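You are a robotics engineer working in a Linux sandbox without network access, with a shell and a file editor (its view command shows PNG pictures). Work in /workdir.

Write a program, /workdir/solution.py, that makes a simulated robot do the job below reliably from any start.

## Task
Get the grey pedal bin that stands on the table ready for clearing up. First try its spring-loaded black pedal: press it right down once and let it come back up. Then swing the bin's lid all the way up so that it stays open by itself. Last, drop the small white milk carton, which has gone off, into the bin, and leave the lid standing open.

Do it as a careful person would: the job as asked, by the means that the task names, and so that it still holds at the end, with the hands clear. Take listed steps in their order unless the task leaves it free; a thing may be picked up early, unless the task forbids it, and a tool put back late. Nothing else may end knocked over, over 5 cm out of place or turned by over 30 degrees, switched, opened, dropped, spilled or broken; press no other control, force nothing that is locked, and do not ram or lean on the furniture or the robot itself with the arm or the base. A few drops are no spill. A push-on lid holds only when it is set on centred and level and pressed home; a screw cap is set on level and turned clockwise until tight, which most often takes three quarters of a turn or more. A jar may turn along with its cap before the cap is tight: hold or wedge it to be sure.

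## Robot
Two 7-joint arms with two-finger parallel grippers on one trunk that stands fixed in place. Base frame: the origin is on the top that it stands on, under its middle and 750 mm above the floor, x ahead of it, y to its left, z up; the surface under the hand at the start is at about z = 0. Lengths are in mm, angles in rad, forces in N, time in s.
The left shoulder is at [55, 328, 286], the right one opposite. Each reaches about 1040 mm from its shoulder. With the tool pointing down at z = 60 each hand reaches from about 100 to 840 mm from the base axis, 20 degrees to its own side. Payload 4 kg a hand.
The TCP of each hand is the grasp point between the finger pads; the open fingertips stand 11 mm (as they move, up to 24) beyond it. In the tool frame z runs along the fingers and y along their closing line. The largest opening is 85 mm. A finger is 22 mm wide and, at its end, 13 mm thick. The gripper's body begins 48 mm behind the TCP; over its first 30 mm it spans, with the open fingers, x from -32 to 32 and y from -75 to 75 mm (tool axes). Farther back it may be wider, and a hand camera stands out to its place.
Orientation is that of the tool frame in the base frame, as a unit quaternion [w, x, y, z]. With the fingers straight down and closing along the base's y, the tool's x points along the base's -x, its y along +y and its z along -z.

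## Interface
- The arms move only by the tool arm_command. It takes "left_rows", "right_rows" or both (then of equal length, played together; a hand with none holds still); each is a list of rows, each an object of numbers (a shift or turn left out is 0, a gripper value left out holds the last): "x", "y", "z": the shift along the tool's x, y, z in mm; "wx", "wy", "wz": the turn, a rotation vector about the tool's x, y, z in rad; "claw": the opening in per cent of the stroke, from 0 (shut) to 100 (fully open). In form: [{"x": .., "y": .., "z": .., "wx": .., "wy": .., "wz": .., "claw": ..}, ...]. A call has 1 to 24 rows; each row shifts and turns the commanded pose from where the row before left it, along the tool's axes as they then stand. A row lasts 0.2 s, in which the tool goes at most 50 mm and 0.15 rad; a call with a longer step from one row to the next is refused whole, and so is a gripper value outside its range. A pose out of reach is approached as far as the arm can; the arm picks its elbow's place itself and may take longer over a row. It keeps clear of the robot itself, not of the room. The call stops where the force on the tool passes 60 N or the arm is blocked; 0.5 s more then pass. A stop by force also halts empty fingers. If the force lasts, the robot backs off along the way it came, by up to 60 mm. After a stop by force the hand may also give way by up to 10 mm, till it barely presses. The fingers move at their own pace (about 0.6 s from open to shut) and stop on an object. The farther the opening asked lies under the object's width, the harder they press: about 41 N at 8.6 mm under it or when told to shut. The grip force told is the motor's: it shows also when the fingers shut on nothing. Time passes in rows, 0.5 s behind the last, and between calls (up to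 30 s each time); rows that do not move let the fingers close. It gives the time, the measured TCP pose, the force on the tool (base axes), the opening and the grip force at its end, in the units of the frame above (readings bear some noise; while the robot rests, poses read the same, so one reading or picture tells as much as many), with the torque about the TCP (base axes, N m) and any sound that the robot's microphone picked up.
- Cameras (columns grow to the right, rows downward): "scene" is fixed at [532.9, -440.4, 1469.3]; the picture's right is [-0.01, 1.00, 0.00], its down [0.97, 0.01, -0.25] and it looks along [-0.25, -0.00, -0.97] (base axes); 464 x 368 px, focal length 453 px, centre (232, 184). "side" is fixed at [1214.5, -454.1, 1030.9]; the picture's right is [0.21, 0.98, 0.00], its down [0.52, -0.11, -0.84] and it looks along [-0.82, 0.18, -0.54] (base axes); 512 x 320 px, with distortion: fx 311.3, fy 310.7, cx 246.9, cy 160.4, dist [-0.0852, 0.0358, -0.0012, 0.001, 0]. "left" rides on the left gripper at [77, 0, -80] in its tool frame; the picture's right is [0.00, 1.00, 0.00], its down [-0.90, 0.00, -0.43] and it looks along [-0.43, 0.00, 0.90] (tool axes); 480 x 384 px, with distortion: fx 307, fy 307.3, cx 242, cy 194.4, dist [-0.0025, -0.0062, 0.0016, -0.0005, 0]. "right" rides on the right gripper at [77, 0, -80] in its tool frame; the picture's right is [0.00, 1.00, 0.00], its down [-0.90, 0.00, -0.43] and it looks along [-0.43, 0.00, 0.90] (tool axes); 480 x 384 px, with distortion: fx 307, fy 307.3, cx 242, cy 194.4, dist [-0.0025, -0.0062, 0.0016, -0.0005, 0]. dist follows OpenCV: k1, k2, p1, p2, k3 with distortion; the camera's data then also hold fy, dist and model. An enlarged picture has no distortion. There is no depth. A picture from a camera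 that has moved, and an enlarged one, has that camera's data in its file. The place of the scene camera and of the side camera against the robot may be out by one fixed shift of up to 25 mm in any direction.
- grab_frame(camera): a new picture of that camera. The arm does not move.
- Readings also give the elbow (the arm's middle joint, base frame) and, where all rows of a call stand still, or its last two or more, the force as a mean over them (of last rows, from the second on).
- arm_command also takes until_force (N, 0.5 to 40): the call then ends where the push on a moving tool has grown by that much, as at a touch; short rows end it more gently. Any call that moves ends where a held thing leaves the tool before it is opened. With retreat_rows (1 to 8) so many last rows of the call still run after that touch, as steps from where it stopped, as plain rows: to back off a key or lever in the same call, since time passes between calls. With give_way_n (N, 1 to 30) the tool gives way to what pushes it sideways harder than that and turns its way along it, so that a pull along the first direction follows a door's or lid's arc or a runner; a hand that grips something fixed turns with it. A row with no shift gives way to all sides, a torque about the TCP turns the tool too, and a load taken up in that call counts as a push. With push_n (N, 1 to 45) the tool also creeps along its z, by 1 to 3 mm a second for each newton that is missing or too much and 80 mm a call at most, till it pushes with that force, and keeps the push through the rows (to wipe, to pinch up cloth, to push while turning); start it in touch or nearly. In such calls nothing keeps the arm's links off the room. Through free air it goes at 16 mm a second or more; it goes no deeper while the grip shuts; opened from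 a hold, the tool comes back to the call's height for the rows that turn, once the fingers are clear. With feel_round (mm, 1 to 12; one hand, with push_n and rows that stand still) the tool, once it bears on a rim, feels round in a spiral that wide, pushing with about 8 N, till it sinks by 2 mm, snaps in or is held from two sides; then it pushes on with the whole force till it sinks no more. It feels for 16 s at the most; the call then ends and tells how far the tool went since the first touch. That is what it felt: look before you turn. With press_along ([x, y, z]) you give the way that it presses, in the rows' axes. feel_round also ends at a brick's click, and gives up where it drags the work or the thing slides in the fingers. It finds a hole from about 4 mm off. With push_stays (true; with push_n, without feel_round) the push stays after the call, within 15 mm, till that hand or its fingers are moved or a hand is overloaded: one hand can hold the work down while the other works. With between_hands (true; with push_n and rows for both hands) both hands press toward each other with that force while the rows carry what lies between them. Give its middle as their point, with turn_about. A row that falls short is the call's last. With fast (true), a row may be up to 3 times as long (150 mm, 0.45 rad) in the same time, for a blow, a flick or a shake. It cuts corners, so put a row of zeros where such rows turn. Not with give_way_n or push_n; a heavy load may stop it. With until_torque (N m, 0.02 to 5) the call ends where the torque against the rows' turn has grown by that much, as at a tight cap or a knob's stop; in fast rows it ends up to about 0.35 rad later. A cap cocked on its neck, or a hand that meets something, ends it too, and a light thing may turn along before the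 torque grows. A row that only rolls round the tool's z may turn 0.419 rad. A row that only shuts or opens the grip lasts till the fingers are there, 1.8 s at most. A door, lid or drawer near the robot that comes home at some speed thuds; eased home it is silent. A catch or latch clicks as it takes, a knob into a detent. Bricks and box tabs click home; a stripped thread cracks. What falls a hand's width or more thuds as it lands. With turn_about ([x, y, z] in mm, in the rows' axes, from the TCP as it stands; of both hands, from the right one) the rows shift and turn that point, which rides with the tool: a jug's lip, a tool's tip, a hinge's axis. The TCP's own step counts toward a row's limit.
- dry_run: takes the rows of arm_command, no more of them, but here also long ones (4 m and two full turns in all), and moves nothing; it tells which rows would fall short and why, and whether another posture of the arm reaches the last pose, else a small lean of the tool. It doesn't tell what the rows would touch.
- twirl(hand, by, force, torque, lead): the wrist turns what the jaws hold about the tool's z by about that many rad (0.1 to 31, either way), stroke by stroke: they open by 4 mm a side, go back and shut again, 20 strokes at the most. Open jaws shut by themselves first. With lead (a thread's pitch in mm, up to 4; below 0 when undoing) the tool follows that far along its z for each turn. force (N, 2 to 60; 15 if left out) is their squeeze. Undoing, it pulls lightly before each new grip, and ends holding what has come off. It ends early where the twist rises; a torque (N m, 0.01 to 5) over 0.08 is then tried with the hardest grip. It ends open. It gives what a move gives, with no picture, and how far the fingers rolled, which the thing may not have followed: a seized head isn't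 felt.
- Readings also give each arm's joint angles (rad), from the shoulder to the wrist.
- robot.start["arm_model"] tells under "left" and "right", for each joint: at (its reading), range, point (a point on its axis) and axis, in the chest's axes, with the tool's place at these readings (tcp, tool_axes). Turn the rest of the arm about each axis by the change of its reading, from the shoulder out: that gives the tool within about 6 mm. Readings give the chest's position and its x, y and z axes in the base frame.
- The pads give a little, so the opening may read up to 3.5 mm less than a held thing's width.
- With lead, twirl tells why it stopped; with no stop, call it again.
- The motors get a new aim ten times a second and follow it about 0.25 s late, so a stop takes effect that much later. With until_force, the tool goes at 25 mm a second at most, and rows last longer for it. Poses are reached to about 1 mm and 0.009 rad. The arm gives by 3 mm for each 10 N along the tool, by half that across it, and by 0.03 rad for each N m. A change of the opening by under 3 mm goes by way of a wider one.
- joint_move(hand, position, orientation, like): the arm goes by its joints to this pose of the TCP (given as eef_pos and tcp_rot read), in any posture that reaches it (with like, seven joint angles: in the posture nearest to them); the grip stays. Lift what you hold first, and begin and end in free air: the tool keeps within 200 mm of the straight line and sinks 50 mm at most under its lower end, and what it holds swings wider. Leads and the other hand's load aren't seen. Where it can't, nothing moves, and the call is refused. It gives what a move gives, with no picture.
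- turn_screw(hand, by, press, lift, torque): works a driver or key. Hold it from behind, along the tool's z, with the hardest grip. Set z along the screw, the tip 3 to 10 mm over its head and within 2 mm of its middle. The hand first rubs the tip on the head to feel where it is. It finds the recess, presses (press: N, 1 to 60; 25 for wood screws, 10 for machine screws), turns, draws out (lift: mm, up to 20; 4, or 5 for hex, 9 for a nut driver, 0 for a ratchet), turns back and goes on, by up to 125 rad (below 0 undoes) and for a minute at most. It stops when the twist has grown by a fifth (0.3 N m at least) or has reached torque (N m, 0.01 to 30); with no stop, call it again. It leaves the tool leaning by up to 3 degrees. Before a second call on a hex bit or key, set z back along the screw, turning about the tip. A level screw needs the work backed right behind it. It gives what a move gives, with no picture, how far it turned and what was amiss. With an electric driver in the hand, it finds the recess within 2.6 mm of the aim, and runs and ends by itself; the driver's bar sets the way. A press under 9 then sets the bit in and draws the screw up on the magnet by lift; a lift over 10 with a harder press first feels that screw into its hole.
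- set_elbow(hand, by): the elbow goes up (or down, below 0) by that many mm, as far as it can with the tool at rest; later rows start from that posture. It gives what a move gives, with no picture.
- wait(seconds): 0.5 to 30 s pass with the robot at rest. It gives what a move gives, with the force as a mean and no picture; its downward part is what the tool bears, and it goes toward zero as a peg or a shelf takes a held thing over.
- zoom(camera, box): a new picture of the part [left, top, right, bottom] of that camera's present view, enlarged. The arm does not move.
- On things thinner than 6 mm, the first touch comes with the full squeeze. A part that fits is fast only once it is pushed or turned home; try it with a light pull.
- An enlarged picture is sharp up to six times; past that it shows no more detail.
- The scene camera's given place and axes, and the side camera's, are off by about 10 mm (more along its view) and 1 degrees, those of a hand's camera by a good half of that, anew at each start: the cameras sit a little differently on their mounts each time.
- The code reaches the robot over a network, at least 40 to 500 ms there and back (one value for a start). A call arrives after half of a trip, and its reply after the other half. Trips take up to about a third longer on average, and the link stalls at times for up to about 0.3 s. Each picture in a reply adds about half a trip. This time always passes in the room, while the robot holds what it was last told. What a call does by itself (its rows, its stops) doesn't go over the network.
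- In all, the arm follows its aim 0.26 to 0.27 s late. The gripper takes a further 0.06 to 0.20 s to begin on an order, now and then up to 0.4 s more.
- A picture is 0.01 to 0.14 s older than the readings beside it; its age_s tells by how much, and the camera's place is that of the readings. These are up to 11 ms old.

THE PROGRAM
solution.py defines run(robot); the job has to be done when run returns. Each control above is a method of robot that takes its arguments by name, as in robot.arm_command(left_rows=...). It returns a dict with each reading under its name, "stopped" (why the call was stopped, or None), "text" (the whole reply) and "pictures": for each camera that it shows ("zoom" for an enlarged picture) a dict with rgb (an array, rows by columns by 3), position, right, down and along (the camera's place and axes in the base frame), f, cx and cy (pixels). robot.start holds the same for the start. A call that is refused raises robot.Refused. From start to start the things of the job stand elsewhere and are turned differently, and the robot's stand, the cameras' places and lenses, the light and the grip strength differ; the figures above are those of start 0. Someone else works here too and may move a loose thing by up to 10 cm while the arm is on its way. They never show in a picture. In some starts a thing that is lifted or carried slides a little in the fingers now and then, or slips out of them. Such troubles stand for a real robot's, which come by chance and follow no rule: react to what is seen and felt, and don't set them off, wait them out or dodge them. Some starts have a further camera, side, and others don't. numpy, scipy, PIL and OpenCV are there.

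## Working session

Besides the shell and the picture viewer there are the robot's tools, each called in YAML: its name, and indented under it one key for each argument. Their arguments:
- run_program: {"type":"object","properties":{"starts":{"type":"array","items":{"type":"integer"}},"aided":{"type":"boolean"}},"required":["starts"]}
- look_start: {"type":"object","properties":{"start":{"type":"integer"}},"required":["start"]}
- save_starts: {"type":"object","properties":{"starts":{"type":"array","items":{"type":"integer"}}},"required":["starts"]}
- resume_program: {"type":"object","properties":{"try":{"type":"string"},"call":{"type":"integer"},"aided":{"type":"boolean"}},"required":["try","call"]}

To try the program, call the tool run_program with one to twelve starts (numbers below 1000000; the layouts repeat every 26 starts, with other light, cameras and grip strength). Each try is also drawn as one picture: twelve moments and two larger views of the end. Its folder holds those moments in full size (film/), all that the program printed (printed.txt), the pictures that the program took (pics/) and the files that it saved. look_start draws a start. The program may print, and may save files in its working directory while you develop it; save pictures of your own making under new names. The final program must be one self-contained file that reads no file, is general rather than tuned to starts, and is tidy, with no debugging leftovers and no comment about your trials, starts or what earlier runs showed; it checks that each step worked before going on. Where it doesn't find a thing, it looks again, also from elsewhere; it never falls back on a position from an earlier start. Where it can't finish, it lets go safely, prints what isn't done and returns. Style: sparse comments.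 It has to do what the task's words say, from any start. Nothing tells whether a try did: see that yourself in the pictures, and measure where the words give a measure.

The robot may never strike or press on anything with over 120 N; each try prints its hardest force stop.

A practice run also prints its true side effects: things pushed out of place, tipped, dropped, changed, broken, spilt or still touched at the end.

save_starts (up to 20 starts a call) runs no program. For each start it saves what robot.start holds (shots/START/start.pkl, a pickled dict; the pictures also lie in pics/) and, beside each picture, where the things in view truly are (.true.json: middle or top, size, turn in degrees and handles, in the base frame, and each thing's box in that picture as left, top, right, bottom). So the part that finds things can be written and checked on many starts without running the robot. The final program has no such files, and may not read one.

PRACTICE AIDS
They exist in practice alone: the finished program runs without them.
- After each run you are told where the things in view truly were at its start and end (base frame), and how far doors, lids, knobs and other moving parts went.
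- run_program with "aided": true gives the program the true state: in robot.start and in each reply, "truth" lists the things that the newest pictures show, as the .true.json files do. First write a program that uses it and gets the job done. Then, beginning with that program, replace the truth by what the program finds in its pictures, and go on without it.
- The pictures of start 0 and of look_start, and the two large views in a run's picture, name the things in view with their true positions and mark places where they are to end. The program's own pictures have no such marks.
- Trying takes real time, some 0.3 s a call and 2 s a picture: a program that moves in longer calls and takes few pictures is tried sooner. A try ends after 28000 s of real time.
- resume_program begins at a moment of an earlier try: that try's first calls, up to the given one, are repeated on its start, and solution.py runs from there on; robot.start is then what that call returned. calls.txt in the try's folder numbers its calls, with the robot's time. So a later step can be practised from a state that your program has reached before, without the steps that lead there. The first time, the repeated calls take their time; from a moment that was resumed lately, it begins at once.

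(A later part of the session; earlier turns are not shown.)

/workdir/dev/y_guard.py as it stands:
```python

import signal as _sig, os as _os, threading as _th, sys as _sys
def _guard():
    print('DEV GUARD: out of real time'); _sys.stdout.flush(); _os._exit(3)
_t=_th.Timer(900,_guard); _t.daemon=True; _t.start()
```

```bash
cd /workdir && ls -la dev tools && wc -l dev/*.py && cat tools/build.sh && cat dev/a_base.py dev/b_kin.py
```

```text
dev:
total 136
drwxr-xr-x 2 agent agent  4096 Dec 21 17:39 .
drwxr-xr-x 9 agent agent  4096 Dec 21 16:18 ..
-rw-r--r-- 1 agent agent  1341 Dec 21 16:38 a_base.py
-rw-r--r-- 1 agent agent  4187 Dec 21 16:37 b_kin.py
-rw-r--r-- 1 agent agent  2898 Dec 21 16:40 c_world.py
-rw-r--r-- 1 agent agent 13726 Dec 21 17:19 d_arm.py
-rw-r--r-- 1 agent agent  1296 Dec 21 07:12 e1.py
-rw-r--r-- 1 agent agent  1106 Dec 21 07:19 e2.py
-rw-r--r-- 1 agent agent  3984 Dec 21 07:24 e3.py
-rw-r--r-- 1 agent agent  1016 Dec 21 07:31 e4.py
-rw-r--r-- 1 agent agent  1560 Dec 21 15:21 e5.py
-rw-r--r-- 1 agent agent  1188 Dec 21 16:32 e6.py
-rw-r--r-- 1 agent agent   444 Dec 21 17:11 e7.py
-rw-r--r-- 1 agent agent 13150 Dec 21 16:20 e_see.py
-rw-r--r-- 1 agent agent  5093 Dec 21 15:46 f_find.py
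-rw-r--r-- 1 agent agent 19854 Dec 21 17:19 g_job.py
-rw-r--r-- 1 agent agent  1577 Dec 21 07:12 kin0.py
-rw-r--r-- 1 agent agent  2294 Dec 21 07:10 lib0.py
-rw-r--r-- 1 agent agent  1634 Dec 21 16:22 x_dev.py
-rw-r--r-- 1 agent agent   208 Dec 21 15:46 y_guard.py
-rw-r--r-- 1 agent agent  2676 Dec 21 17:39 z_data.py
-rw-r--r-- 1 agent agent  1270 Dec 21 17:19 z_drop.py

tools:
total 104
drwxr-xr-x 2 agent agent 4096 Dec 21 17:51 .
drwxr-xr-x 9 agent agent 4096 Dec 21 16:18 ..
-rw-r--r-- 1 agent agent  875 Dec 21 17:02 brief.py
-rwxr-xr-x 1 agent agent  105 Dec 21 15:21 build.sh
-rw-r--r-- 1 agent agent 2368 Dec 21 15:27 calib.py
-rw-r--r-- 1 agent agent 1173 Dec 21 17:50 cases.py
-rw-r--r-- 1 agent agent  983 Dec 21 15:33 coarse.py
-rw-r--r-- 1 agent agent 2481 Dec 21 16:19 common.py
-rw-r--r-- 1 agent agent 1502 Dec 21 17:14 drift.py
-rw-r--r-- 1 agent agent 1437 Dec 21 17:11 hops.py
-rw-r--r-- 1 agent agent  653 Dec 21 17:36 ins.py
-rw-r--r-- 1 agent agent 1026 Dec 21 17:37 ins2.py
-rw-r--r-- 1 agent agent 1483 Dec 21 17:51 joint.py
-rw-r--r-- 1 agent agent  514 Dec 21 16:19 kept.py
-rw-r--r-- 1 agent agent 2301 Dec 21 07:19 mock.py
-rw-r--r-- 1 agent agent  657 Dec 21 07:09 mont.py
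-rw-r--r-- 1 agent agent 1065 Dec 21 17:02 off.py
-rw-r--r-- 1 agent agent  504 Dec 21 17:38 pics.py
-rw-r--r-- 1 agent agent  678 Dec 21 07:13 rm.py
-rw-r--r-- 1 agent agent  742 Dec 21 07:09 summ.py
-rw-r--r-- 1 agent agent  596 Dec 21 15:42 t1.py
-rw-r--r-- 1 agent agent 1135 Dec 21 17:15 t10.py
-rw-r--r-- 1 agent agent  626 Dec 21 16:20 t2.py
-rw-r--r-- 1 agent agent  669 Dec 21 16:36 t3.py
-rw-r--r-- 1 agent agent 1553 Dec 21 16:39 t4.py
-rw-r--r-- 1 agent agent 1000 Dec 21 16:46 t9.py
   50 dev/a_base.py
   79 dev/b_kin.py
   66 dev/c_world.py
  278 dev/d_arm.py
   23 dev/e1.py
   21 dev/e2.py
   61 dev/e3.py
   14 dev/e4.py
   27 dev/e5.py
   20 dev/e6.py
   11 dev/e7.py
  232 dev/e_see.py
  104 dev/f_find.py
  451 dev/g_job.py
   32 dev/kin0.py
   49 dev/lib0.py
   33 dev/x_dev.py
    5 dev/y_guard.py
   43 dev/z_data.py
   27 dev/z_drop.py
 1626 total
#!/bin/bash
cd /workdir/dev; cat a_base.py b_kin.py c_world.py d_arm.py "$@" y_guard.py > ../solution.py
"""Pedal bin: try the pedal, swing the lid open, drop the milk carton in. Lengths in mm, base frame."""
from contextlib import suppress
from functools import partial

import cv2
import numpy as np
from scipy.ndimage import grey_dilation
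from scipy.optimize import least_squares
from scipy.spatial.distance import cdist
from scipy.spatial.transform import Rotation

UP = np.array([0.0, 0.0, 1.0])
DEG = np.pi / 180


class Failure(Exception):
    pass


def unit(v):
    v = np.asarray(v, float)
    return v / np.linalg.norm(v, axis=-1, keepdims=True)


def heading(angle):
    return np.array([np.cos(angle), np.sin(angle), 0.0])


def turn(axis, angle):
    return Rotation.from_rotvec(unit(axis) * angle).as_matrix()


def rotvec(R):
    return Rotation.from_matrix(R).as_rotvec()


def tool_frame(z, x):
    z = unit(z)
    x = unit(np.asarray(x, float) - z * np.dot(x, z))
    return np.column_stack([x, np.cross(z, x), z])


def leaning(bearing, tilt, roll):
    """Tool frames that point down, lean back toward the bearing by tilt and are rolled about the fingers."""
    angles = np.stack(np.broadcast_arrays(bearing, tilt - np.pi, roll), -1)
    return Rotation.from_euler("ZYZ", angles.reshape(-1, 3)).as_matrix().reshape(*angles.shape, 3)


def wrap(angle, period=2 * np.pi):
    return (angle + period / 2) % period - period / 2


# ---------------------------------------------------------------- arm model

# Spheres round the links: (joint, next joint, fraction of the way, radius).
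LINK_SPHERES = [(0, 1, 0.0, 50), (0, 1, 1.0, 75), (1, 3, 0.18, 66), (1, 3, 0.34, 54), (1, 3, 0.5, 50),
                (1, 3, 0.66, 54), (1, 3, 0.83, 64), (1, 3, 1.0, 74), (3, 5, 0.22, 66), (3, 5, 0.42, 52),
                (3, 5, 0.62, 44), (3, 5, 0.8, 50), (3, 5, 1.0, 62), (5, 6, 0.35, 50), (5, 6, 0.68, 44)]
ELBOW, WRIST, LINKS, FINGERS = 7, 12, len(LINK_SPHERES), 4


def tool_spheres(opening):
    """Spheres (x, y, z, radius) round gripper and camera in the tool frame; the fingers come last."""
    w = opening / 2
    tip = 24 - 13 * (opening / 85) ** 2
    return np.array([[0, 0, -145, 46], [0, 0, -110, 44], [0, 0, -76, 36], [52, 0, -122, 34], [80, 0, -94, 34],
                     [0, 42, -72, 28], [0, -42, -72, 28], [0, 28 + 0.6 * w, -42, 23], [0, -28 - 0.6 * w, -42, 23],
                     [0, w + 9, -14, 15], [0, -w - 9, -14, 15], [0, w + 4, tip - 11, 12], [0, -w - 4, tip - 11, 12]])


class Kinematics:
    def __init__(self, start, side):
        model = start["arm_model"][side]
        origin, axes = np.array(start["chest position"], float), np.array(start["chest axes"], float)
        self.rest = np.array(model["at"])
        self.low, self.high = np.array(model["range"]).T
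        self.points = np.array(model["point"]) @ axes + origin
        self.axes = unit(np.array(model["axis"]) @ axes)
        self.tcp = np.array(model["tcp"]) @ axes + origin
        self.tool = Rotation.from_matrix((np.array(model["tool_axes"]) @ axes).T).as_matrix()
        self.cross = np.array([np.cross(np.eye(3), a) for a in self.axes])
        self.shoulder = self.points[1]

    def forward(self, Q):
        """TCP, tool rotation, joint points and joint axes for a batch of postures."""
        d = np.atleast_2d(Q) - self.rest
        n = len(d)
        R, t = np.tile(np.eye(3), (n, 1, 1)), np.zeros((n, 3))
        points, axes = np.empty((n, 7, 3)), np.empty((n, 7, 3))
        for i, K in enumerate(self.cross):
            points[:, i], axes[:, i] = R @ self.points[i] + t, R @ self.axes[i]
            a = d[:, i, None, None]
            R = R @ (np.eye(3) + np.sin(a) * K + (1 - np.cos(a)) * (K @ K))
            t = points[:, i] - R @ self.points[i]
        return R @ self.tcp + t, R @ self.tool, points, axes

    def inverse(self, p, R, Q, margin=0.1, steps=40):
        """Damped least squares from the seeds Q; gives the postures and which of them got there."""
        low, high = self.low + margin, self.high - margin
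        Q = np.clip(np.atleast_2d(Q), low, high)
        p, R = np.broadcast_to(p, (len(Q), 3)), np.broadcast_to(R, (len(Q), 3, 3))
        todo = np.arange(len(Q))
        for _ in range(steps):
            q = Q[todo]
            tcp, tool, points, axes = self.forward(q)
            error = np.hstack([(p[todo] - tcp) / 300, rotvec(R[todo] @ tool.transpose(0, 2, 1))])
            far = np.linalg.norm(error, axis=1) > 1e-3
            todo, q, error = todo[far], q[far], error[far, :, None]
            if not len(todo):
                break
            J = np.concatenate([np.cross(axes, tcp[:, None] - points) / 300, axes], 2)[far]
            for _ in range(2):
                dq = (J @ np.linalg.solve(J.transpose(0, 2, 1) @ J + 1e-3 * np.eye(6), error))[..., 0]
                J = J * ~(((q <= low) & (dq < 0)) | ((q >= high) & (dq > 0)))[..., None]
            dq *= np.minimum(1, 0.6 / (np.abs(dq).max(1, keepdims=True) + 1e-9))
            Q[todo] = np.clip(q + dq, low, high)
        reached = np.ones(len(Q), bool)
        reached[todo] = False
        return Q, reached

    def slack(self, Q):
        return np.minimum(Q - self.low, self.high - Q).min(-1)

    def spheres(self, Q, on_tool):
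        tcp, tool, points, _ = self.forward(Q)
        a, b, part, radii = np.array(LINK_SPHERES).T
        links = points[:, a.astype(int)] * (1 - part[:, None]) + points[:, b.astype(int)] * part[:, None]
        hand = tcp[:, None] + on_tool[:, :3] @ tool.transpose(0, 2, 1)
        return np.concatenate([links, hand], 1), np.concatenate([radii, on_tool[:, 3]])
```

```bash
cd /workdir && cat dev/c_world.py dev/d_arm.py
```

```text
# ---------------------------------------------------------------- things and free space

BIN_RADIUS, WALL, BIN_HEIGHT, LID_TOP = 125.0, 122.5, 345.0, 380.0
HINGE = np.array([-125.0, 0.0, 349.0])
LID_OPEN = 94 * DEG
STANDING, LYING_FLAT, LYING_EDGE = (27.0, 22.0, 62.0), (62.0, 27.0, 23.0), (62.0, 23.0, 27.0)
CLUTTER = 40.0


class Bin:
    """The bin's frame has its origin under the middle, x toward the pedal and z up."""

    def __init__(self, x, y, yaw):
        self.centre, self.yaw, self.R = np.array([x, y, 0.0]), yaw, turn(UP, yaw)
        self.front, self.pose = self.R[:, 0], np.array([x, y, 0.0, yaw])

    def point(self, local):
        return self.centre + np.asarray(local, float) @ self.R.T

    def local(self, points):
        return (points - self.centre) @ self.R

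    def on_lid(self, local, angle):
        return self.point(HINGE + (np.asarray(local, float) - HINGE) @ turn([0, -1, 0], angle).T)


def cylinder_gap(radial, z, radius, bottom, top):
    a, b = radial - radius, np.maximum(z - top, bottom - z)
    return np.hypot(np.maximum(a, 0), np.maximum(b, 0)) + np.minimum(np.maximum(a, b), 0)


class Room:
    """What the arms keep clear of: the bin with its lid at any of some angles, and the carton with a spread round it."""

    def __init__(self):
        self.bin, self.lids = None, (0.0,)
        self.carton, self.half, self.spread, self.fallen = np.zeros(4), STANDING, np.inf, False

    def bin_gap(self, C, lids=None):
        L = self.bin.local(C)
        gap = cylinder_gap(np.abs(np.hypot(L[..., 0], L[..., 1]) - 119), L[..., 2], 8, 0, BIN_HEIGHT + 2)
        for lid in lids or self.lids:
            x, y, z = np.moveaxis(HINGE + (L - HINGE) @ turn([0, -1, 0], lid), -1, 0)
            disc = cylinder_gap(np.hypot(x, y), z, BIN_RADIUS + 3, BIN_HEIGHT, LID_TOP)
            tab = cylinder_gap(np.hypot(x - 112, y), z, 45, BIN_HEIGHT, BIN_HEIGHT + 12)
            gap = np.minimum(gap, np.minimum(disc, tab))
        return gap

    def gaps(self, C, radii, lids=None, spread=np.inf):
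        """Free distance of each sphere. As long as the bin is unknown, it may stand anywhere."""
        z = C[..., 2]
        gap = z - np.where(np.arange(len(radii)) < LINKS + 5, CLUTTER, 0)
        mast = np.hypot(C[..., 0] + 0.25 * z, C[..., 1])
        gap = np.minimum(gap, cylinder_gap(mast, z, 60, 0, 1000))
        if self.bin is None:
            own = np.hypot(C[..., 0] - 60, np.abs(C[..., 1]) - 330) < 130
            gap = np.minimum(gap, np.where(own, np.inf, z - LID_TOP))
        else:
            gap = np.minimum(gap, self.bin_gap(C, lids))
        spread = min(spread, self.spread)
        if spread:
            beside = np.maximum(np.abs((C - self.carton[:3]) @ turn(UP, self.carton[3])) - self.half, 0)
            gap = np.minimum(gap, cylinder_gap(np.hypot(beside[..., 0], beside[..., 1]), z, spread, 0, 128))
        return gap - radii


# ---------------------------------------------------------------- moving

CAMERA = np.array([77.0, 0.0, -80.0])
SIGHT = unit([-0.33, 0.0, 0.94])
NO_LOAD = np.zeros((0, 4))
# The arm places its elbow itself, so the links round it need more room.
ELBOW_PLAY = np.interp(np.arange(LINKS), [1, ELBOW, WRIST], [0, 30, 0])


class Arm:
    def __init__(self, rig, side):
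        self.rig, self.side, self.other = rig, side, None
        self.kin = Kinematics(rig.now, side)
        self.load, self.taken = NO_LOAD, None
        self.mount, self.doubt = np.zeros(6), MOUNT_DOUBT
        self.aim = self.p, self.R

    def read(self, key):
        return np.array(self.rig.now[f"{self.side}_{key}"], float)

    @property
    def q(self):
        return self.read("joint angles")

    @property
    def p(self):
        return self.read("eef_pos")

    @property
    def R(self):
        return Rotation.from_quat(np.roll(self.read("tcp_rot"), -1)).as_matrix()

    @property
    def width(self):
        return float(self.read("gripper_width"))

    def body(self, Q=None, opening=None):
        hand = tool_spheres(np.clip(self.width if opening is None else opening, 0, 85))
        on_tool = np.vstack([hand[:-FINGERS], self.load, hand[-FINGERS:]])
        return self.kin.spheres(self.q if Q is None else Q, on_tool)

    def gaps(self, Q, opening=None, **room):
        """For each posture, how far each sphere is from the room, the other arm and the arm itself."""
        C, radii = self.body(Q, opening)
        gap = self.rig.room.gaps(C, radii, **room)
        gap[:, :2] = np.inf
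        others, sizes = self.other.body()
        apart = cdist(C[:, 2:].reshape(-1, 3), others[0]) - sizes
        gap[:, 2:] = np.minimum(gap[:, 2:], apart.min(1).reshape(len(C), -1) - radii[2:] - 40)
        trunk = np.concatenate([C[:, :1] * [1, 1, 0.4], C[:, :5]], 1)
        apart = np.linalg.norm(C[:, WRIST:, None] - trunk[:, None], axis=-1) - np.r_[50, radii[:5]]
        gap[:, WRIST:] = np.minimum(gap[:, WRIST:], apart.min(2) - radii[WRIST:])
        gap[:, :LINKS] -= ELBOW_PLAY
        # joint_move does not keep to postures with the elbow swung far down round the line from shoulder to wrist.
        line = unit(C[:, WRIST] - C[:, 1])
        elbow, top = unit(np.cross(line, C[:, ELBOW] - C[:, 1])), unit(np.cross(line, UP))
        gap[:, 0] = 40 + 8 * (70 - np.arccos(np.clip((elbow * top).sum(1), -1, 1)) / DEG)
        return gap

    def clearance(self, Q, touching=False, **options):
        return self.gaps(Q, **options)[:, :-FINGERS if touching else None].min(1)

    def effort(self, Q):
        """Cost of a posture: the way there, a low or straight elbow, joints near their ends."""
        elbow = self.kin.forward(Q)[2][:, 3, 2]
        return (np.abs(Q - self.q) @ [1, 1, 1, 1, 0.7, 0.7, 0.4] + np.maximum(480 - elbow, 0) / 80
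                + 10 * np.maximum(0.7 - np.abs(Q[:, 3]), 0) + 10 * np.maximum(0.3 - self.kin.slack(Q), 0))

    def postures(self, p, R, seeds, margin=0.15):
        """Postures that reach the given poses, with the index of the pose for each."""
        p, R = np.reshape(p, (-1, 3)), np.reshape(R, (-1, 3, 3))
        wrist = np.linalg.norm(p - 310 * R[:, :, 2] - self.kin.shoulder, axis=1)
        index = np.repeat(np.flatnonzero((wrist > 240) & (wrist < 730)), seeds)
        if not len(index):
            return np.zeros((0, 7)), index
        Q = self.rig.rng.uniform(self.kin.low, self.kin.high, (len(index), 7)) * [1, 0.5, 1, 1, 1, 0.9, 1]
        Q[1::2] = self.q + self.rig.rng.normal(0, 0.6, Q[1::2].shape)
        Q[::seeds] = self.q
        Q, reached = self.kin.inverse(p[index], R[index], Q, margin)
        return Q[reached], index[reached]

    def tracks(self, Q, P, R, clearance):
        """Postures along the tool paths P, R from the postures Q on, and the least clearance on each path."""
        track, free = np.repeat(Q[:, None], P.shape[1], 1), clearance(0, Q)
        for k in range(1, P.shape[1]):
            on = np.flatnonzero(free > -20)
            if len(on):
                track[on, k], reached = self.kin.inverse(P[on, k], R[on, k], track[on, k - 1], 0.1, 8)
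                free[on] = np.where(reached, np.minimum(free[on], clearance(k, track[on, k])), -np.inf)
        return track, free

    def route(self, goal, margin=35.0, lean=None, tries=300):
        """Free postures from here to the goal (RRT-connect, then shortened), or None."""
        start, rng = self.q, self.rig.rng
        ends = self.gaps(np.array([start, goal])) - 2

        def free_part(a, b):
            Q = np.linspace(a, b, int(np.abs(b - a).max() / 0.03) + 2)
            away = np.linalg.norm(Q[:, None] - [start, goal], axis=2)
            good = (self.gaps(Q) >= np.minimum(margin, (ends + 30 * away[..., None]).min(1))).all(1)
            if lean is not None:
                good &= -self.kin.forward(Q)[1][:, 2, 2] > np.cos(lean)
            return (b, True) if good.all() else (Q[max(np.argmin(good) - 3, 0)], False)

        def grow(tree, target):
            k = int(np.argmin(np.linalg.norm(np.array([n[0] for n in tree]) - target, axis=1)))
            node, arrived = free_part(tree[k][0], target)
            tree.append((node, tree[k]))
            return arrived

        def branch(node):
            return branch(node[1]) + [node[0]] if node else []

        trees = [[(start, None)], [(goal, None)]]
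        joined = grow(trees[0], goal)
        for k in range(tries):
            if joined:
                break
            sample = start + (goal - start) * rng.random() + rng.normal(0, 0.25 + k / 250, 7)
            grow(trees[k % 2], np.clip(sample, self.kin.low + 0.15, self.kin.high - 0.15))
            joined = grow(trees[1 - k % 2], trees[k % 2][-1][0])
        if not joined:
            return None
        path = branch(trees[0][-1]) + branch(trees[1][-1])[-2::-1]
        for _ in range(3 if len(path) > 2 else 0):
            dense = [a + (b - a) * t for a, b in zip(path, path[1:]) for t in (0, 0.25, 0.5, 0.75)] + [goal]
            path, i = [dense[0]], 0
            while i < len(dense) - 1:
                i = next(j for j in range(len(dense) - 1, i, -1) if j == i + 1 or free_part(dense[i], dense[j])[1])
                path.append(dense[i])
        return path

    def hops(self, a, b):
        """Splits a joint move till the tool stays near the straight line."""
        tcp = self.kin.forward(np.linspace(a, b, 9))[0]
        bulge = np.linalg.norm(tcp - np.linspace(tcp[0], tcp[-1], 9), axis=1).max()
        if bulge < 50 and min(tcp[0, 2], tcp[-1, 2]) - tcp[:, 2].min() < 20 and np.abs(b - a)[:6].max() < 1.1:
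            return [b]
        return self.hops(a, (a + b) / 2) + self.hops((a + b) / 2, b)

    def hop(self, q):
        tcp, tool, _, _ = self.kin.forward(q)
        quaternion = np.roll(Rotation.from_matrix(tool[0]).as_quat(), 1)
        try:
            stopped = self.rig.call("joint_move", hand=self.side, position=tcp[0].tolist(),
                                    orientation=quaternion.tolist(), like=q.tolist())
        except self.rig.robot.Refused:
            print("  REFUSED", self.q, q, __import__("sys").exc_info()[1])  # DEV
            return False
        self.aim = (self.p, self.R) if stopped else (tcp[0], tool[0])
        print("OFF" if stopped or np.abs(self.body()[0] - self.body(q)[0]).max() >= 30 else "    hop", stopped, self.q, q, self.side)  # DEV
        return not stopped and np.abs(self.body()[0] - self.body(q)[0]).max() < 30

    def travel(self, goal, **limits):
        """Goes to a posture through free air; tells whether it got there."""
        for _ in range(2):
            holding, path = self.holding, self.route(goal, **limits)
            if path is None:
                return False
            if all(self.hop(q) for a, b in zip(path, path[1:]) for q in self.hops(a, b)):
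                return True
            if holding and not self.holding:
                return False
        return False

    def begin(self, P, R, cost, clearance, least, **limits):
        """Goes to the beginning of the best tool path that the arm can follow freely; gives its index or None."""
        Q, index = self.postures(P[:, 0], R[:, 0], 6)
        if not len(index):
            return None
        track, free = self.tracks(Q, P[index], R[index], clearance)
        total = (cost[index] + self.effort(Q) + 2 * np.abs(np.diff(track, axis=1)).sum((1, 2))
                 - np.minimum(free, least + 15) - 40 * np.minimum(self.kin.slack(track).min(1), 0.4))
        holding, left = self.holding, free > least
        for _ in range(6):
            if not left.any() or holding != self.holding:
                break
            k = np.flatnonzero(left)[total[left].argmin()]
            print("  begin", len(index), left.sum(), "free %.0f cost %.1f" % (free[k], cost[index[k]]), Q[k])  # DEV
            path = index[k:k + 1]
            if self.travel(Q[k], **limits) and self.tracks(self.q[None], P[path], R[path], clearance)[1] > least - 10:
                return index[k]
            left &= np.abs(Q - Q[k]).max(1) > 0.25
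        return None

    def follow(self, poses, step=30.0, **options):
        """Straight moves of the tool through the poses; gives the reason for a stop, or None."""
        (p, R), rows = self.aim, []
        for goal, goal_R in poses:
            spin, shift = rotvec(R.T @ goal_R), goal - p
            n = int(max(np.linalg.norm(shift) / step, np.linalg.norm(spin) / 0.1)) + 1
            for _ in range(n):
                rows.append(dict(zip(("x", "y", "z", "wx", "wy", "wz"), (np.r_[R.T @ shift, spin] / n).tolist())))
                R = R @ Rotation.from_rotvec(spin / n).as_matrix()
            p = goal
        for k in range(0, len(rows), 24):
            stopped = self.rig.call("arm_command", **{f"{self.side}_rows": rows[k:k + 24]}, **options)
            if stopped:
                self.aim = self.p, self.R
                return stopped
        self.aim = (p, R) if np.linalg.norm(p - self.p) < 15 else (self.p, self.R)
        return None

    def shift(self, by, **options):
        return self.follow([(self.aim[0] + by, self.aim[1])], **options)

    def grip(self, opening):
        self.rig.call("arm_command", **{f"{self.side}_rows": [{"claw": float(np.clip(opening / 0.85, 0, 100))}]})

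    @property
    def holding(self):
        return len(self.load) > 0


class Rig:
    """The robot with its newest readings."""

    def __init__(self, robot):
        self.robot, self.now = robot, robot.start
        self.fixed_cameras = [camera for camera in ("scene", "side") if camera in robot.start["pictures"]]
        self.room = Room()
        self.rng = np.random.default_rng(0)
        self.arms = [Arm(self, "left"), Arm(self, "right")]
        self.arms[0].other, self.arms[1].other = self.arms[::-1]

    def call(self, name, **args):
        self.now = getattr(self.robot, name)(**args)
        stopped = self.now["stopped"]
        for arm in self.arms:
            if arm.holding and (not 30 < arm.width < 75 or "left the tool" in (stopped or "")):
                arm.load = NO_LOAD
                self.room.carton, self.room.spread, self.room.fallen = np.r_[arm.p[:2], 0, 0], np.inf, True
                print("let go at", arm.p, self.now["time"], heard(self))  # DEV
        return stopped

    def nearest_first(self, point):
        return sorted(self.arms, key=lambda arm: np.linalg.norm(arm.kin.shoulder[:2] - point[:2]))

    def view(self, camera):
        picture = self.robot.grab_frame(camera=camera)["pictures"][camera]
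        view = View(picture, self.arms, next((arm for arm in self.arms if arm.side == camera), None))
        keep(self, camera, view)  # DEV
        return view

    def overview(self):
        return [self.view(camera) for camera in self.fixed_cameras + ["left", "right"]]

    def viewpoints(self, arm, target, distance, elevation, cost, n=400):
        """The best few free postures in which the arm's camera has the target in sight."""
        rise, bearing = self.rng.uniform(*elevation, n) * DEG, self.rng.uniform(-np.pi, np.pi, n)
        away = np.column_stack([np.cos(bearing) * np.cos(rise), np.sin(bearing) * np.cos(rise), np.sin(rise)])
        eyes = target + away * self.rng.uniform(*distance, (n, 1))
        R = np.array([tool_frame(-a, self.rng.normal(size=3) + UP) for a in away]) @ tool_frame(SIGHT, [1, 0, 0]).T
        rays = target + (eyes - target)[:, None] * np.linspace(0.1, 1, 12)[:, None]
        others, sizes = arm.other.body()
        seen = (cdist(rays.reshape(-1, 3), others[0]) - sizes).reshape(n, -1).min(1) > 60
        if self.room.bin is not None and np.linalg.norm(self.room.bin.local(target)[:2]) > 190:
            seen &= self.room.bin_gap(rays).min(1) > 30
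        eyes, R = eyes[seen], R[seen]
        Q, index = arm.postures(eyes - R @ CAMERA, R, 3)
        if not len(Q):
            return []
        free = arm.clearance(Q)
        total = 0.5 * arm.effort(Q) + np.maximum(70 - free, 0) / 20 + (cost(eyes, R)[index] if cost else 0)
        print("  viewpoints", arm.side, len(Q), (free > 40).sum())  # DEV
        return [Q[k] for k in np.argsort(total) if free[k] > 40][:3]

    def look_at(self, target, arms, distance, elevation, cost=None):
        """A hand camera's view of the target, if possible from within the given ranges; or None."""
        for ease in (0.0, 0.1, 0.2):
            for arm in arms:
                distances = distance[0] * (1 - ease), distance[1] * (1 + ease)
                for q in self.viewpoints(arm, target, distances, (elevation[0] - 70 * ease, elevation[1]), cost):
                    if arm.travel(q):
                        return self.view(arm.side)
        return None
```

```bash
cd /workdir && cat dev/e_see.py dev/f_find.py
```

```text
# ---------------------------------------------------------------- seeing
# A thing's pose is (x, y, z, yaw). Its shape gives, for eyes in its own frame, samples of the edges in sight:
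# points, directions along the edge, directions to the brighter side (zero: either) and weights.

MOUNT_DOUBT = np.array([5.0, 5.0, 10.0, 0.012, 0.012, 0.012])


def spin(v, yaw):
    c, s = np.cos(yaw), np.sin(yaw)
    return np.stack(np.broadcast_arrays(c * v[..., 0] - s * v[..., 1], s * v[..., 0] + c * v[..., 1], v[..., 2]), -1)


def join(parts):
    parts = [np.broadcast_arrays(p, t, b, np.asarray(w, float)[..., None]) for p, t, b, w in parts]
    points, along, bright, weight = (np.concatenate(x, 1) for x in zip(*parts))
    return points, along, bright, weight[..., 0]


def box_edges(eyes, centre, half, count, top=1.0, sides=1.0, bright=0.0, inner=0.0):
    """Outline of a box, and with the weight inner the edges between its top and its sides."""
    centre, half, I, parts = np.array(centre, float), np.array(half, float), np.eye(3), []
    for axis, a, b in ((0, 2, 1), (1, 2, 0), (2, 0, 1)):
        for sa, sb in ((1, 1), (1, -1), (-1, 1), (-1, -1)):
            seen_a, seen_b = (s * (eyes[:, k] - centre[k]) > half[k] for s, k in ((sa, a), (sb, b)))
            middle = sa * half[a] * I[a] + sb * half[b] * I[b]
            points = centre + middle + np.linspace(-0.7, 0.7, count)[:, None] * half * I[axis]
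            if a == 2 and sa > 0:
                weight, inward = top * seen_a * np.where(seen_b, inner, 1), -sb * I[b]
            else:
                weight, inward = sides * (seen_a != seen_b), -middle
            parts.append((points[None], I[axis], bright * inward, weight[:, None]))
    return parts


def ring(eyes, radius, z, count):
    """Points round a level circle, outward and along it, and how far out of the circle the eyes stand there."""
    angle = (np.arange(count) + 0.5) * 2 * np.pi / count
    out = np.column_stack([np.cos(angle), np.sin(angle), 0 * angle])[None]
    return out * radius + z * UP, out, np.cross(UP, out), eyes @ out[0].T - radius


def body_edges(eyes, count=48, shut=True):
    """The round parts of the bin: wall, foot ring, the dark band at its top, and the lid if it is shut."""
    found = []
    distance = np.linalg.norm(eyes - 200 * UP, axis=1)[:, None]
    bearing, reach = np.arctan2(eyes[:, 1], eyes[:, 0]), np.hypot(eyes[:, 0], eyes[:, 1])
    for sign in (1, -1):
        angle = bearing + sign * np.arccos(np.minimum(WALL / reach, 1))
        out = np.column_stack([np.cos(angle), np.sin(angle), 0 * angle])[:, None]
        heights = np.linspace(50, 310, count // 4)[:, None] * UP
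        found.append((out * WALL + heights, UP, 0.0, np.clip((reach[:, None] - 150) / 80, 0, 1)))
    for radius, z, way, least in [(WALL, 24, 1, 0.15), (123.5, 337.5, -1, 0.2)] + [(125, 348, 1, 0)] * shut:
        points, out, along, facing = ring(eyes, radius, z, count)
        found.append((points, along, way * UP - 0.3 * out * (least == 0), facing > least * distance))
    # The lid's outline runs along a ring where the slopes above and below it face different ways.
    for radius, z, below, above in [(125, 355.5, 0, 0.97), (109.5, 370.5, 0.97, 5.5)] * shut:
        points, out, along, facing = ring(eyes, radius, z, count)
        height = eyes[:, 2:] - z
        found.append((points, along, 0.0, (facing + below * height < 0) & (facing + above * height > 0)))
    return join(found)


def handle_edges(eyes, axis):
    """The edges of pedal and lid tab that run along an axis, where the body does not hide them."""
    boxes = [([150, 0, 36.5], [21, 45, 9]), ([134, 0, 352], [10, 35, 2])]
    points, along, bright, weight = join([e for box in boxes for e in box_edges(eyes, *box, 5)])
    sight = eyes[:, None] - points
    near = np.maximum(-(points * sight)[..., :2].sum(-1) / (sight[..., :2] ** 2).sum(-1), 0)
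    near = np.clip((BIN_HEIGHT + 18 - points[..., 2]) / sight[..., 2], 0, near)
    passes = np.linalg.norm((points + near[..., None] * sight)[..., :2], axis=-1)
    return points, along, bright, weight * along[..., axis] * (passes > BIN_RADIUS + 1) * (points[..., 0] > 125)


def raised_lid_edges(eyes):
    points, _, along, _ = ring(eyes, BIN_RADIUS, BIN_HEIGHT + 3, 48)
    raised = turn([0, -1, 0], LID_OPEN).T
    weight = (np.abs(points[..., 0]) < 0.92 * BIN_RADIUS) * np.ones((len(eyes), 1))
    return join([(HINGE + (points - HINGE) @ raised, along @ raised, 0.0, weight)])


def carton_edges(eyes, half, count=6):
    return join(box_edges(eyes, [0, 0, half[2]], half, count, sides=0.5, bright=1.0, inner=0.7))


class View:
    """A picture with its camera; the robot's own arms are masked out."""

    def __init__(self, picture, arms, arm):
        self.arm, self.tool, self.slopes = arm, arm and arm.R, {}
        self.picture = picture  # DEV
        self.eye = np.array(picture["position"], float)
        self.axes = Rotation.from_matrix(np.column_stack([picture[k] for k in ("right", "down", "along")])).as_matrix()
        self.focal = np.array([picture["f"], picture.get("fy", picture["f"])])
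        self.middle = np.array([picture["cx"], picture["cy"]]) - 0.5
        self.dist = np.array(picture.get("dist", np.zeros(5)), float)
        self.rgb = picture["rgb"].astype(np.float32)
        self.light = np.log(self.rgb @ np.float32([0.7, 0.3, 0]) + 12)
        rows, columns = self.light.shape
        u, v = np.meshgrid(np.arange(1.5, columns, 4), np.arange(1.5, rows, 4))
        K = np.array([[self.focal[0], 0, self.middle[0]], [0, self.focal[1], self.middle[1]], [0, 0, 1]])
        rays = cv2.undistortPoints(np.dstack([u, v]).reshape(-1, 1, 2), K, self.dist)[:, 0]
        rays = unit(np.column_stack([rays, np.ones(len(rays))])) @ self.axes.T
        hidden = np.zeros(len(rays), bool)
        for other in arms:
            C, radii = other.body()
            C, radii = C[0] - self.eye, radii + (0 if arm else 8)
            if other is arm:
                keep = np.r_[:LINKS - 3, len(radii) - FINGERS - len(arm.load) - 2:len(radii)]
                C, radii = C[keep], radii[keep] + 7
            ahead = rays @ C.T
            hidden |= ((ahead > 0) & ((C ** 2).sum(1) - ahead ** 2 < radii ** 2)).any(1)
        self.open = cv2.resize(np.uint8(~hidden).reshape(u.shape), (columns, rows), interpolation=cv2.INTER_NEAREST)
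        self.open[:3], self.open[-3:], self.open[:, :3], self.open[:, -3:] = 0, 0, 0, 0
        self.dark = np.percentile(self.light[self.open > 0], 20)
        smooth = cv2.GaussianBlur(self.rgb, (0, 0), 1.5)
        pale = smooth.min(2) > 0.6 * smooth.max(2)
        self.white = np.float32(pale & (cv2.GaussianBlur(self.light, (0, 0), 1.5) > self.dark + 0.5))

    @property
    def mount(self):
        return self.arm.mount if self.arm else np.zeros(6)

    def project(self, points, mount=None):
        mount = self.mount if mount is None else mount
        c = ((points - self.eye) @ self.axes - mount[:3]) @ Rotation.from_rotvec(mount[3:]).as_matrix()
        depth = np.maximum(c[..., 2], 1e-3)
        x, y = np.clip(c[..., 0] / depth, -1.5, 1.5), np.clip(c[..., 1] / depth, -1.5, 1.5)
        k1, k2, p1, p2, k3 = self.dist
        r = x * x + y * y
        scale = 1 + r * (k1 + r * (k2 + r * k3)) + 2 * p1 * y + 2 * p2 * x
        return np.stack([x * scale + p2 * r, y * scale + p1 * r], -1) * self.focal + self.middle

    def sample(self, image, pixels):
        flat = np.float32(pixels).reshape(-1, 2)
        padded = np.vstack([flat, np.zeros((1024 - len(flat) % 1024, 2), np.float32)]).reshape(-1, 1024, 2)
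        values = cv2.remap(image, padded, None, cv2.INTER_LINEAR)
        return values.reshape(-1, *image.shape[2:])[:len(flat)].reshape(pixels.shape[:-1] + image.shape[2:])

    def slope(self, blur):
        """Gradient of the log brightness, scaled to the height of a sharp step."""
        blur = round(max(blur, 0.8), 1)
        if blur not in self.slopes:
            smooth = cv2.GaussianBlur(self.light, (0, 0), blur)
            self.slopes[blur] = np.dstack(np.gradient(smooth)[::-1]) * np.float32(2.5 * np.hypot(blur, 1))
        return self.slopes[blur]

    def edges(self, shape, poses, mount=None):
        """The shape's edge samples in the picture: own points, pixels, normals, signedness, weights in and out of sight."""
        origin, yaw = poses[:, None, :3], poses[:, 3:]
        local, along, bright, weight = shape(spin(self.eye - origin, -yaw)[:, 0])
        used = weight.any(0)
        local, along, bright, weight = local[:, used], along[:, used], bright[:, used], weight[:, used]
        points, along, bright = origin + spin(local, yaw), spin(along, yaw), spin(bright, yaw)
        pixels = self.project(points, mount)
        across = np.cross(points - self.eye, along)
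        side = np.sign((across * bright).sum(-1))
        normal = (across @ self.axes[:, :2]) * np.where(side == 0, 1, side)[..., None]
        normal /= np.linalg.norm(normal, axis=-1, keepdims=True) + 1e-9
        return local, pixels, normal, side != 0, weight * self.sample(self.open, pixels), weight

    def score(self, shape, poses, blur=1.0, mount=None, contrast=0.25):
        """How well the edges in sight show (0 to 1) at each pose, and what share of them is in sight."""
        scores, shares = [], []
        for k in range(0, len(poses), 2000):
            _, pixels, normal, signed, weight, whole = self.edges(shape, poses[k:k + 2000], mount)
            slope = self.sample(self.slope(blur), pixels)
            step = (slope * normal).sum(-1)
            aligned = (step ** 2 / ((slope ** 2).sum(-1) + 1e-6)) ** 2
            strength = np.tanh(np.where(signed, np.maximum(step, 0), np.abs(step)) / contrast)
            scores.append((weight * aligned * strength).sum(1) / (weight.sum(1) + 1e-6))
            shares.append(weight.sum(1) / (whole.sum(1) + 1e-6))
        return np.concatenate(scores), np.concatenate(shares)

    def match(self, shape, pose, mount, reach):
        """For each edge sample, the best edge of the picture within reach pixels."""
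        local, pixels, normal, signed, weight, _ = (x[0] for x in self.edges(shape, pose[None], mount))
        offsets = np.arange(-reach, reach + 0.1, 0.25)
        line = pixels[:, None] + offsets[:, None] * normal[:, None]
        slope = self.sample(self.slope(1.0), line)
        step = (slope * normal[:, None]).sum(-1)
        step = np.where(signed[:, None], step, np.abs(step)) * step ** 2 / ((slope ** 2).sum(-1) + 1e-6)
        peak = np.zeros_like(step, bool)
        peak[:, 1:-1] = (step[:, 1:-1] >= step[:, :-2]) & (step[:, 1:-1] > step[:, 2:])
        value = peak * np.tanh(np.maximum(step, 0) / 0.4) * np.exp(-0.7 * (offsets / reach) ** 2)
        k, best = np.arange(len(step)), value.argmax(1)
        weight = weight * np.minimum(2 * value[k, best], 1) * (step[k, best] > 0.06)
        return tuple(x[weight > 0] for x in (local, line[k, best], normal, weight))


def solve(views, matches, pose, mounts, doubt, softness):
    """Pose and camera mounts that bring the matched edges together."""
    arms = list(mounts)

    def residuals(x):
        out = [(x[:4] - pose * [1, 1, 0, 1]) / doubt]
        for k, arm in enumerate(arms):
            mount = x[4 + 6 * k:10 + 6 * k]
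            out.append((mount - arm.mount) / arm.doubt if arm else mount / (3 * MOUNT_DOUBT))
            for view, (local, pixels, normal, weight) in zip(views, matches):
                if view.arm is arm:
                    miss = ((view.project(x[:3] + spin(local, x[3]), mount) - pixels) * normal).sum(1)
                    out.append(np.sign(miss) * softness * np.sqrt(weight * np.log1p((miss / softness) ** 2)) / 1.5)
        return np.concatenate(out)

    start = np.concatenate([pose] + [mounts[arm] for arm in arms])
    x = least_squares(residuals, start, x_scale=np.r_[5, 5, 5, 0.03, np.tile(MOUNT_DOUBT, len(arms))], max_nfev=15).x
    return x[:4], {arm: x[4 + 6 * k:10 + 6 * k] for k, arm in enumerate(arms)}


def fit(views, shape, guesses, doubt, reaches=(6, 4, 3)):
    """Fits each view alone from its own first guess, then all together; gives pose, mounts and each view's score."""
    matches = []
    for view, (pose, mount) in zip(views, guesses):
        mounts = {view.arm: mount}
        for reach in reaches:
            match = view.match(shape, pose, mounts[view.arm], reach)
            pose, mounts = solve([view], [match], pose, mounts, doubt, reach / 3)
        matches.append(match)
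    mounts = {view.arm: view.mount for view in views}
    for softness in (8, 2, 1):
        pose, mounts = solve(views, matches, pose, mounts, doubt, softness)
        if softness == 2:
            matches = [view.match(shape, pose, mounts[view.arm], 3) for view in views]
    return pose, mounts, np.array([view.score(shape, pose[None], 1.3, mounts[view.arm]) for view in views])[..., 0]


def grid(centre, radius, step, yaws):
    span = np.arange(-(radius // step), radius // step + 1) * step
    x, y, yaw = (a.ravel() for a in np.meshgrid(span, span, yaws, indexing="ij"))
    return np.column_stack([x + centre[0], y + centre[1], 0 * x, yaw])[np.hypot(x, y) <= radius]


# ---------------------------------------------------------------- finding

def table_grid(step):
    x, y = np.meshgrid(np.arange(-100, 1100, step), np.arange(-1200, 1200, step), indexing="ij")
    reach = np.hypot(x - 60, np.abs(y) - 330)
    return np.dstack([x, y]).astype(float), (reach > 110) & (reach < 950)


def plainness(view, spots, radius, z, blur):
    """How even and how light a level disc over each spot looks (0 to 1)."""
    disc = np.array([heading(a) * radius * r for k, r in enumerate((0.45, 0.9)) for a in np.arange(5) * 1.257 + k])
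    pixels = view.project(np.column_stack([spots, np.full(len(spots), z)])[:, None] + disc)
    seen = view.sample(view.open, pixels) + 1e-6
    even = np.exp(-(np.linalg.norm(view.sample(view.slope(blur), pixels), axis=-1) / 0.5) ** 2)
    light = np.clip((view.sample(view.light, pixels) - view.dark) / 0.5, 0, 1)
    return (even * light * seen).sum(1) / seen.sum(1) * (seen.max(1) > 0.5)


def bin_evidence(view, step=12):
    spots, usable = table_grid(step)
    usable[usable] = plainness(view, spots[usable], 100, 370, 1.0) > 0.3
    poses = np.pad(spots[usable], ((0, 0), (0, 2)))
    evidence = np.zeros(usable.shape)
    if len(poses):
        blur = 0.4 * step * view.focal[0] / max(view.eye[2] - 250, 300)
        score, share = view.score(partial(body_edges, count=32), poses, blur)
        evidence[usable] = (score * plainness(view, poses[:, :2], 100, 370, 1.0) - 0.2) * np.sqrt(share)
    return evidence


def carton_scores(view, spots, half, step):
    """The best score over all turns at each spot, with that turn."""
    yaws = np.arange(0, 180, 15 if half == STANDING else 10) * DEG
    top = plainness(view, spots, 12, 2 * half[2], 1.0) if half == STANDING else np.ones(len(spots))
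    pixels = view.project(np.column_stack([spots, np.full(len(spots), 2 * half[2])]))
    likely = (top > 0.3) & (view.sample(view.white, pixels) > 0.5) & (view.sample(view.open, pixels) > 0)
    best, yaw = np.zeros(len(spots)), np.zeros(len(spots))
    if likely.any():
        poses = np.pad(np.repeat(spots[likely], len(yaws), 0), ((0, 0), (0, 2)))
        poses[:, 3] = np.tile(yaws, likely.sum())
        blur = 0.4 * step * view.focal[0] / max(view.eye[2] - 2 * half[2], 150)
        score, share = view.score(partial(carton_edges, half=half, count=3), poses, blur)
        score = (score * np.minimum(share + 0.2, 1)).reshape(-1, len(yaws))
        best[likely], yaw[likely] = score.max(1) * np.minimum(top[likely] + 0.3, 1), yaws[score.argmax(1)]
    return best, yaw


def carton_evidence(view, half, step=6):
    spots, usable = table_grid(step)
    evidence = np.zeros(usable.shape)
    evidence[usable] = np.maximum(carton_scores(view, spots[usable], half, step)[0] - 0.25, 0)
    return evidence


def peaks(evidences, views, step, count=6):
    """The places that the views speak for most, each view with leeway for its camera's errors."""
    total = 0
    for evidence, view in zip(evidences, views):
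        leeway = (12 if view.arm else 25) / step
        size = 2 * int(2 * leeway) + 1
        offsets = np.arange(size) - size // 2
        drop = 0.04 * (offsets[:, None] ** 2 + offsets ** 2) / leeway ** 2
        total = total + np.maximum(grey_dilation(evidence, structure=-drop), 0) ** 2
    spots, found = table_grid(step)[0], []
    for _ in range(count):
        k = np.unravel_index(total.argmax(), total.shape)
        if total[k] > 0:
            found.append((spots[k], total[k]))
        total = np.where(np.linalg.norm(spots - spots[k], axis=2) < 70, 0, total)
    return found


def place(view, shape, centre, radius, yaws, step=8):
    """A first guess of pose and camera mount: where near the centre the shape shows best."""
    poses, best = grid(centre, radius, step, yaws), (-1.0,)
    blur = 0.4 * step * view.focal[0] / max(np.linalg.norm(view.eye - [centre[0], centre[1], 200]), 200)
    reach = round(2.5 * view.arm.doubt[2] / step) if view.arm else 0
    for k in range(-reach, reach + 1):
        mount = view.mount + [0, 0, k * step, 0, 0, 0]
        score, share = view.score(shape, poses, blur, mount)
        score *= np.sqrt(share)
        if score.max() > best[0]:
            best = score.max(), poses[score.argmax()], mount
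    return best[1:]


YAWS = np.arange(360) * DEG
ROUND_DOUBT = [100, 100, 1, 1e-3]


def bin_body(view, centre, radius):
    """Where the bin's round body shows near the centre, and how well."""
    pose, mounts, scores = fit([view], body_edges, [place(view, body_edges, centre, radius, [0])], ROUND_DOUBT)
    return pose, mounts[view.arm], scores[0, 0] * min(2 * scores[0, 1], 1)


def facing_evidence(view, pose, mount):
    """How much the view speaks for pedal and lid tab at each turn of the bin."""
    poses = np.column_stack([np.tile(pose[:3], (len(YAWS), 1)), YAWS])
    (lengthwise, share), (crosswise, _) = (view.score(partial(handle_edges, axis=axis), poses, 1.5 if view.arm else 1.0,
                                                      mount, 0.15) for axis in (0, 1))
    return (np.sqrt(lengthwise * crosswise) - 0.15) * np.sqrt(share)
```

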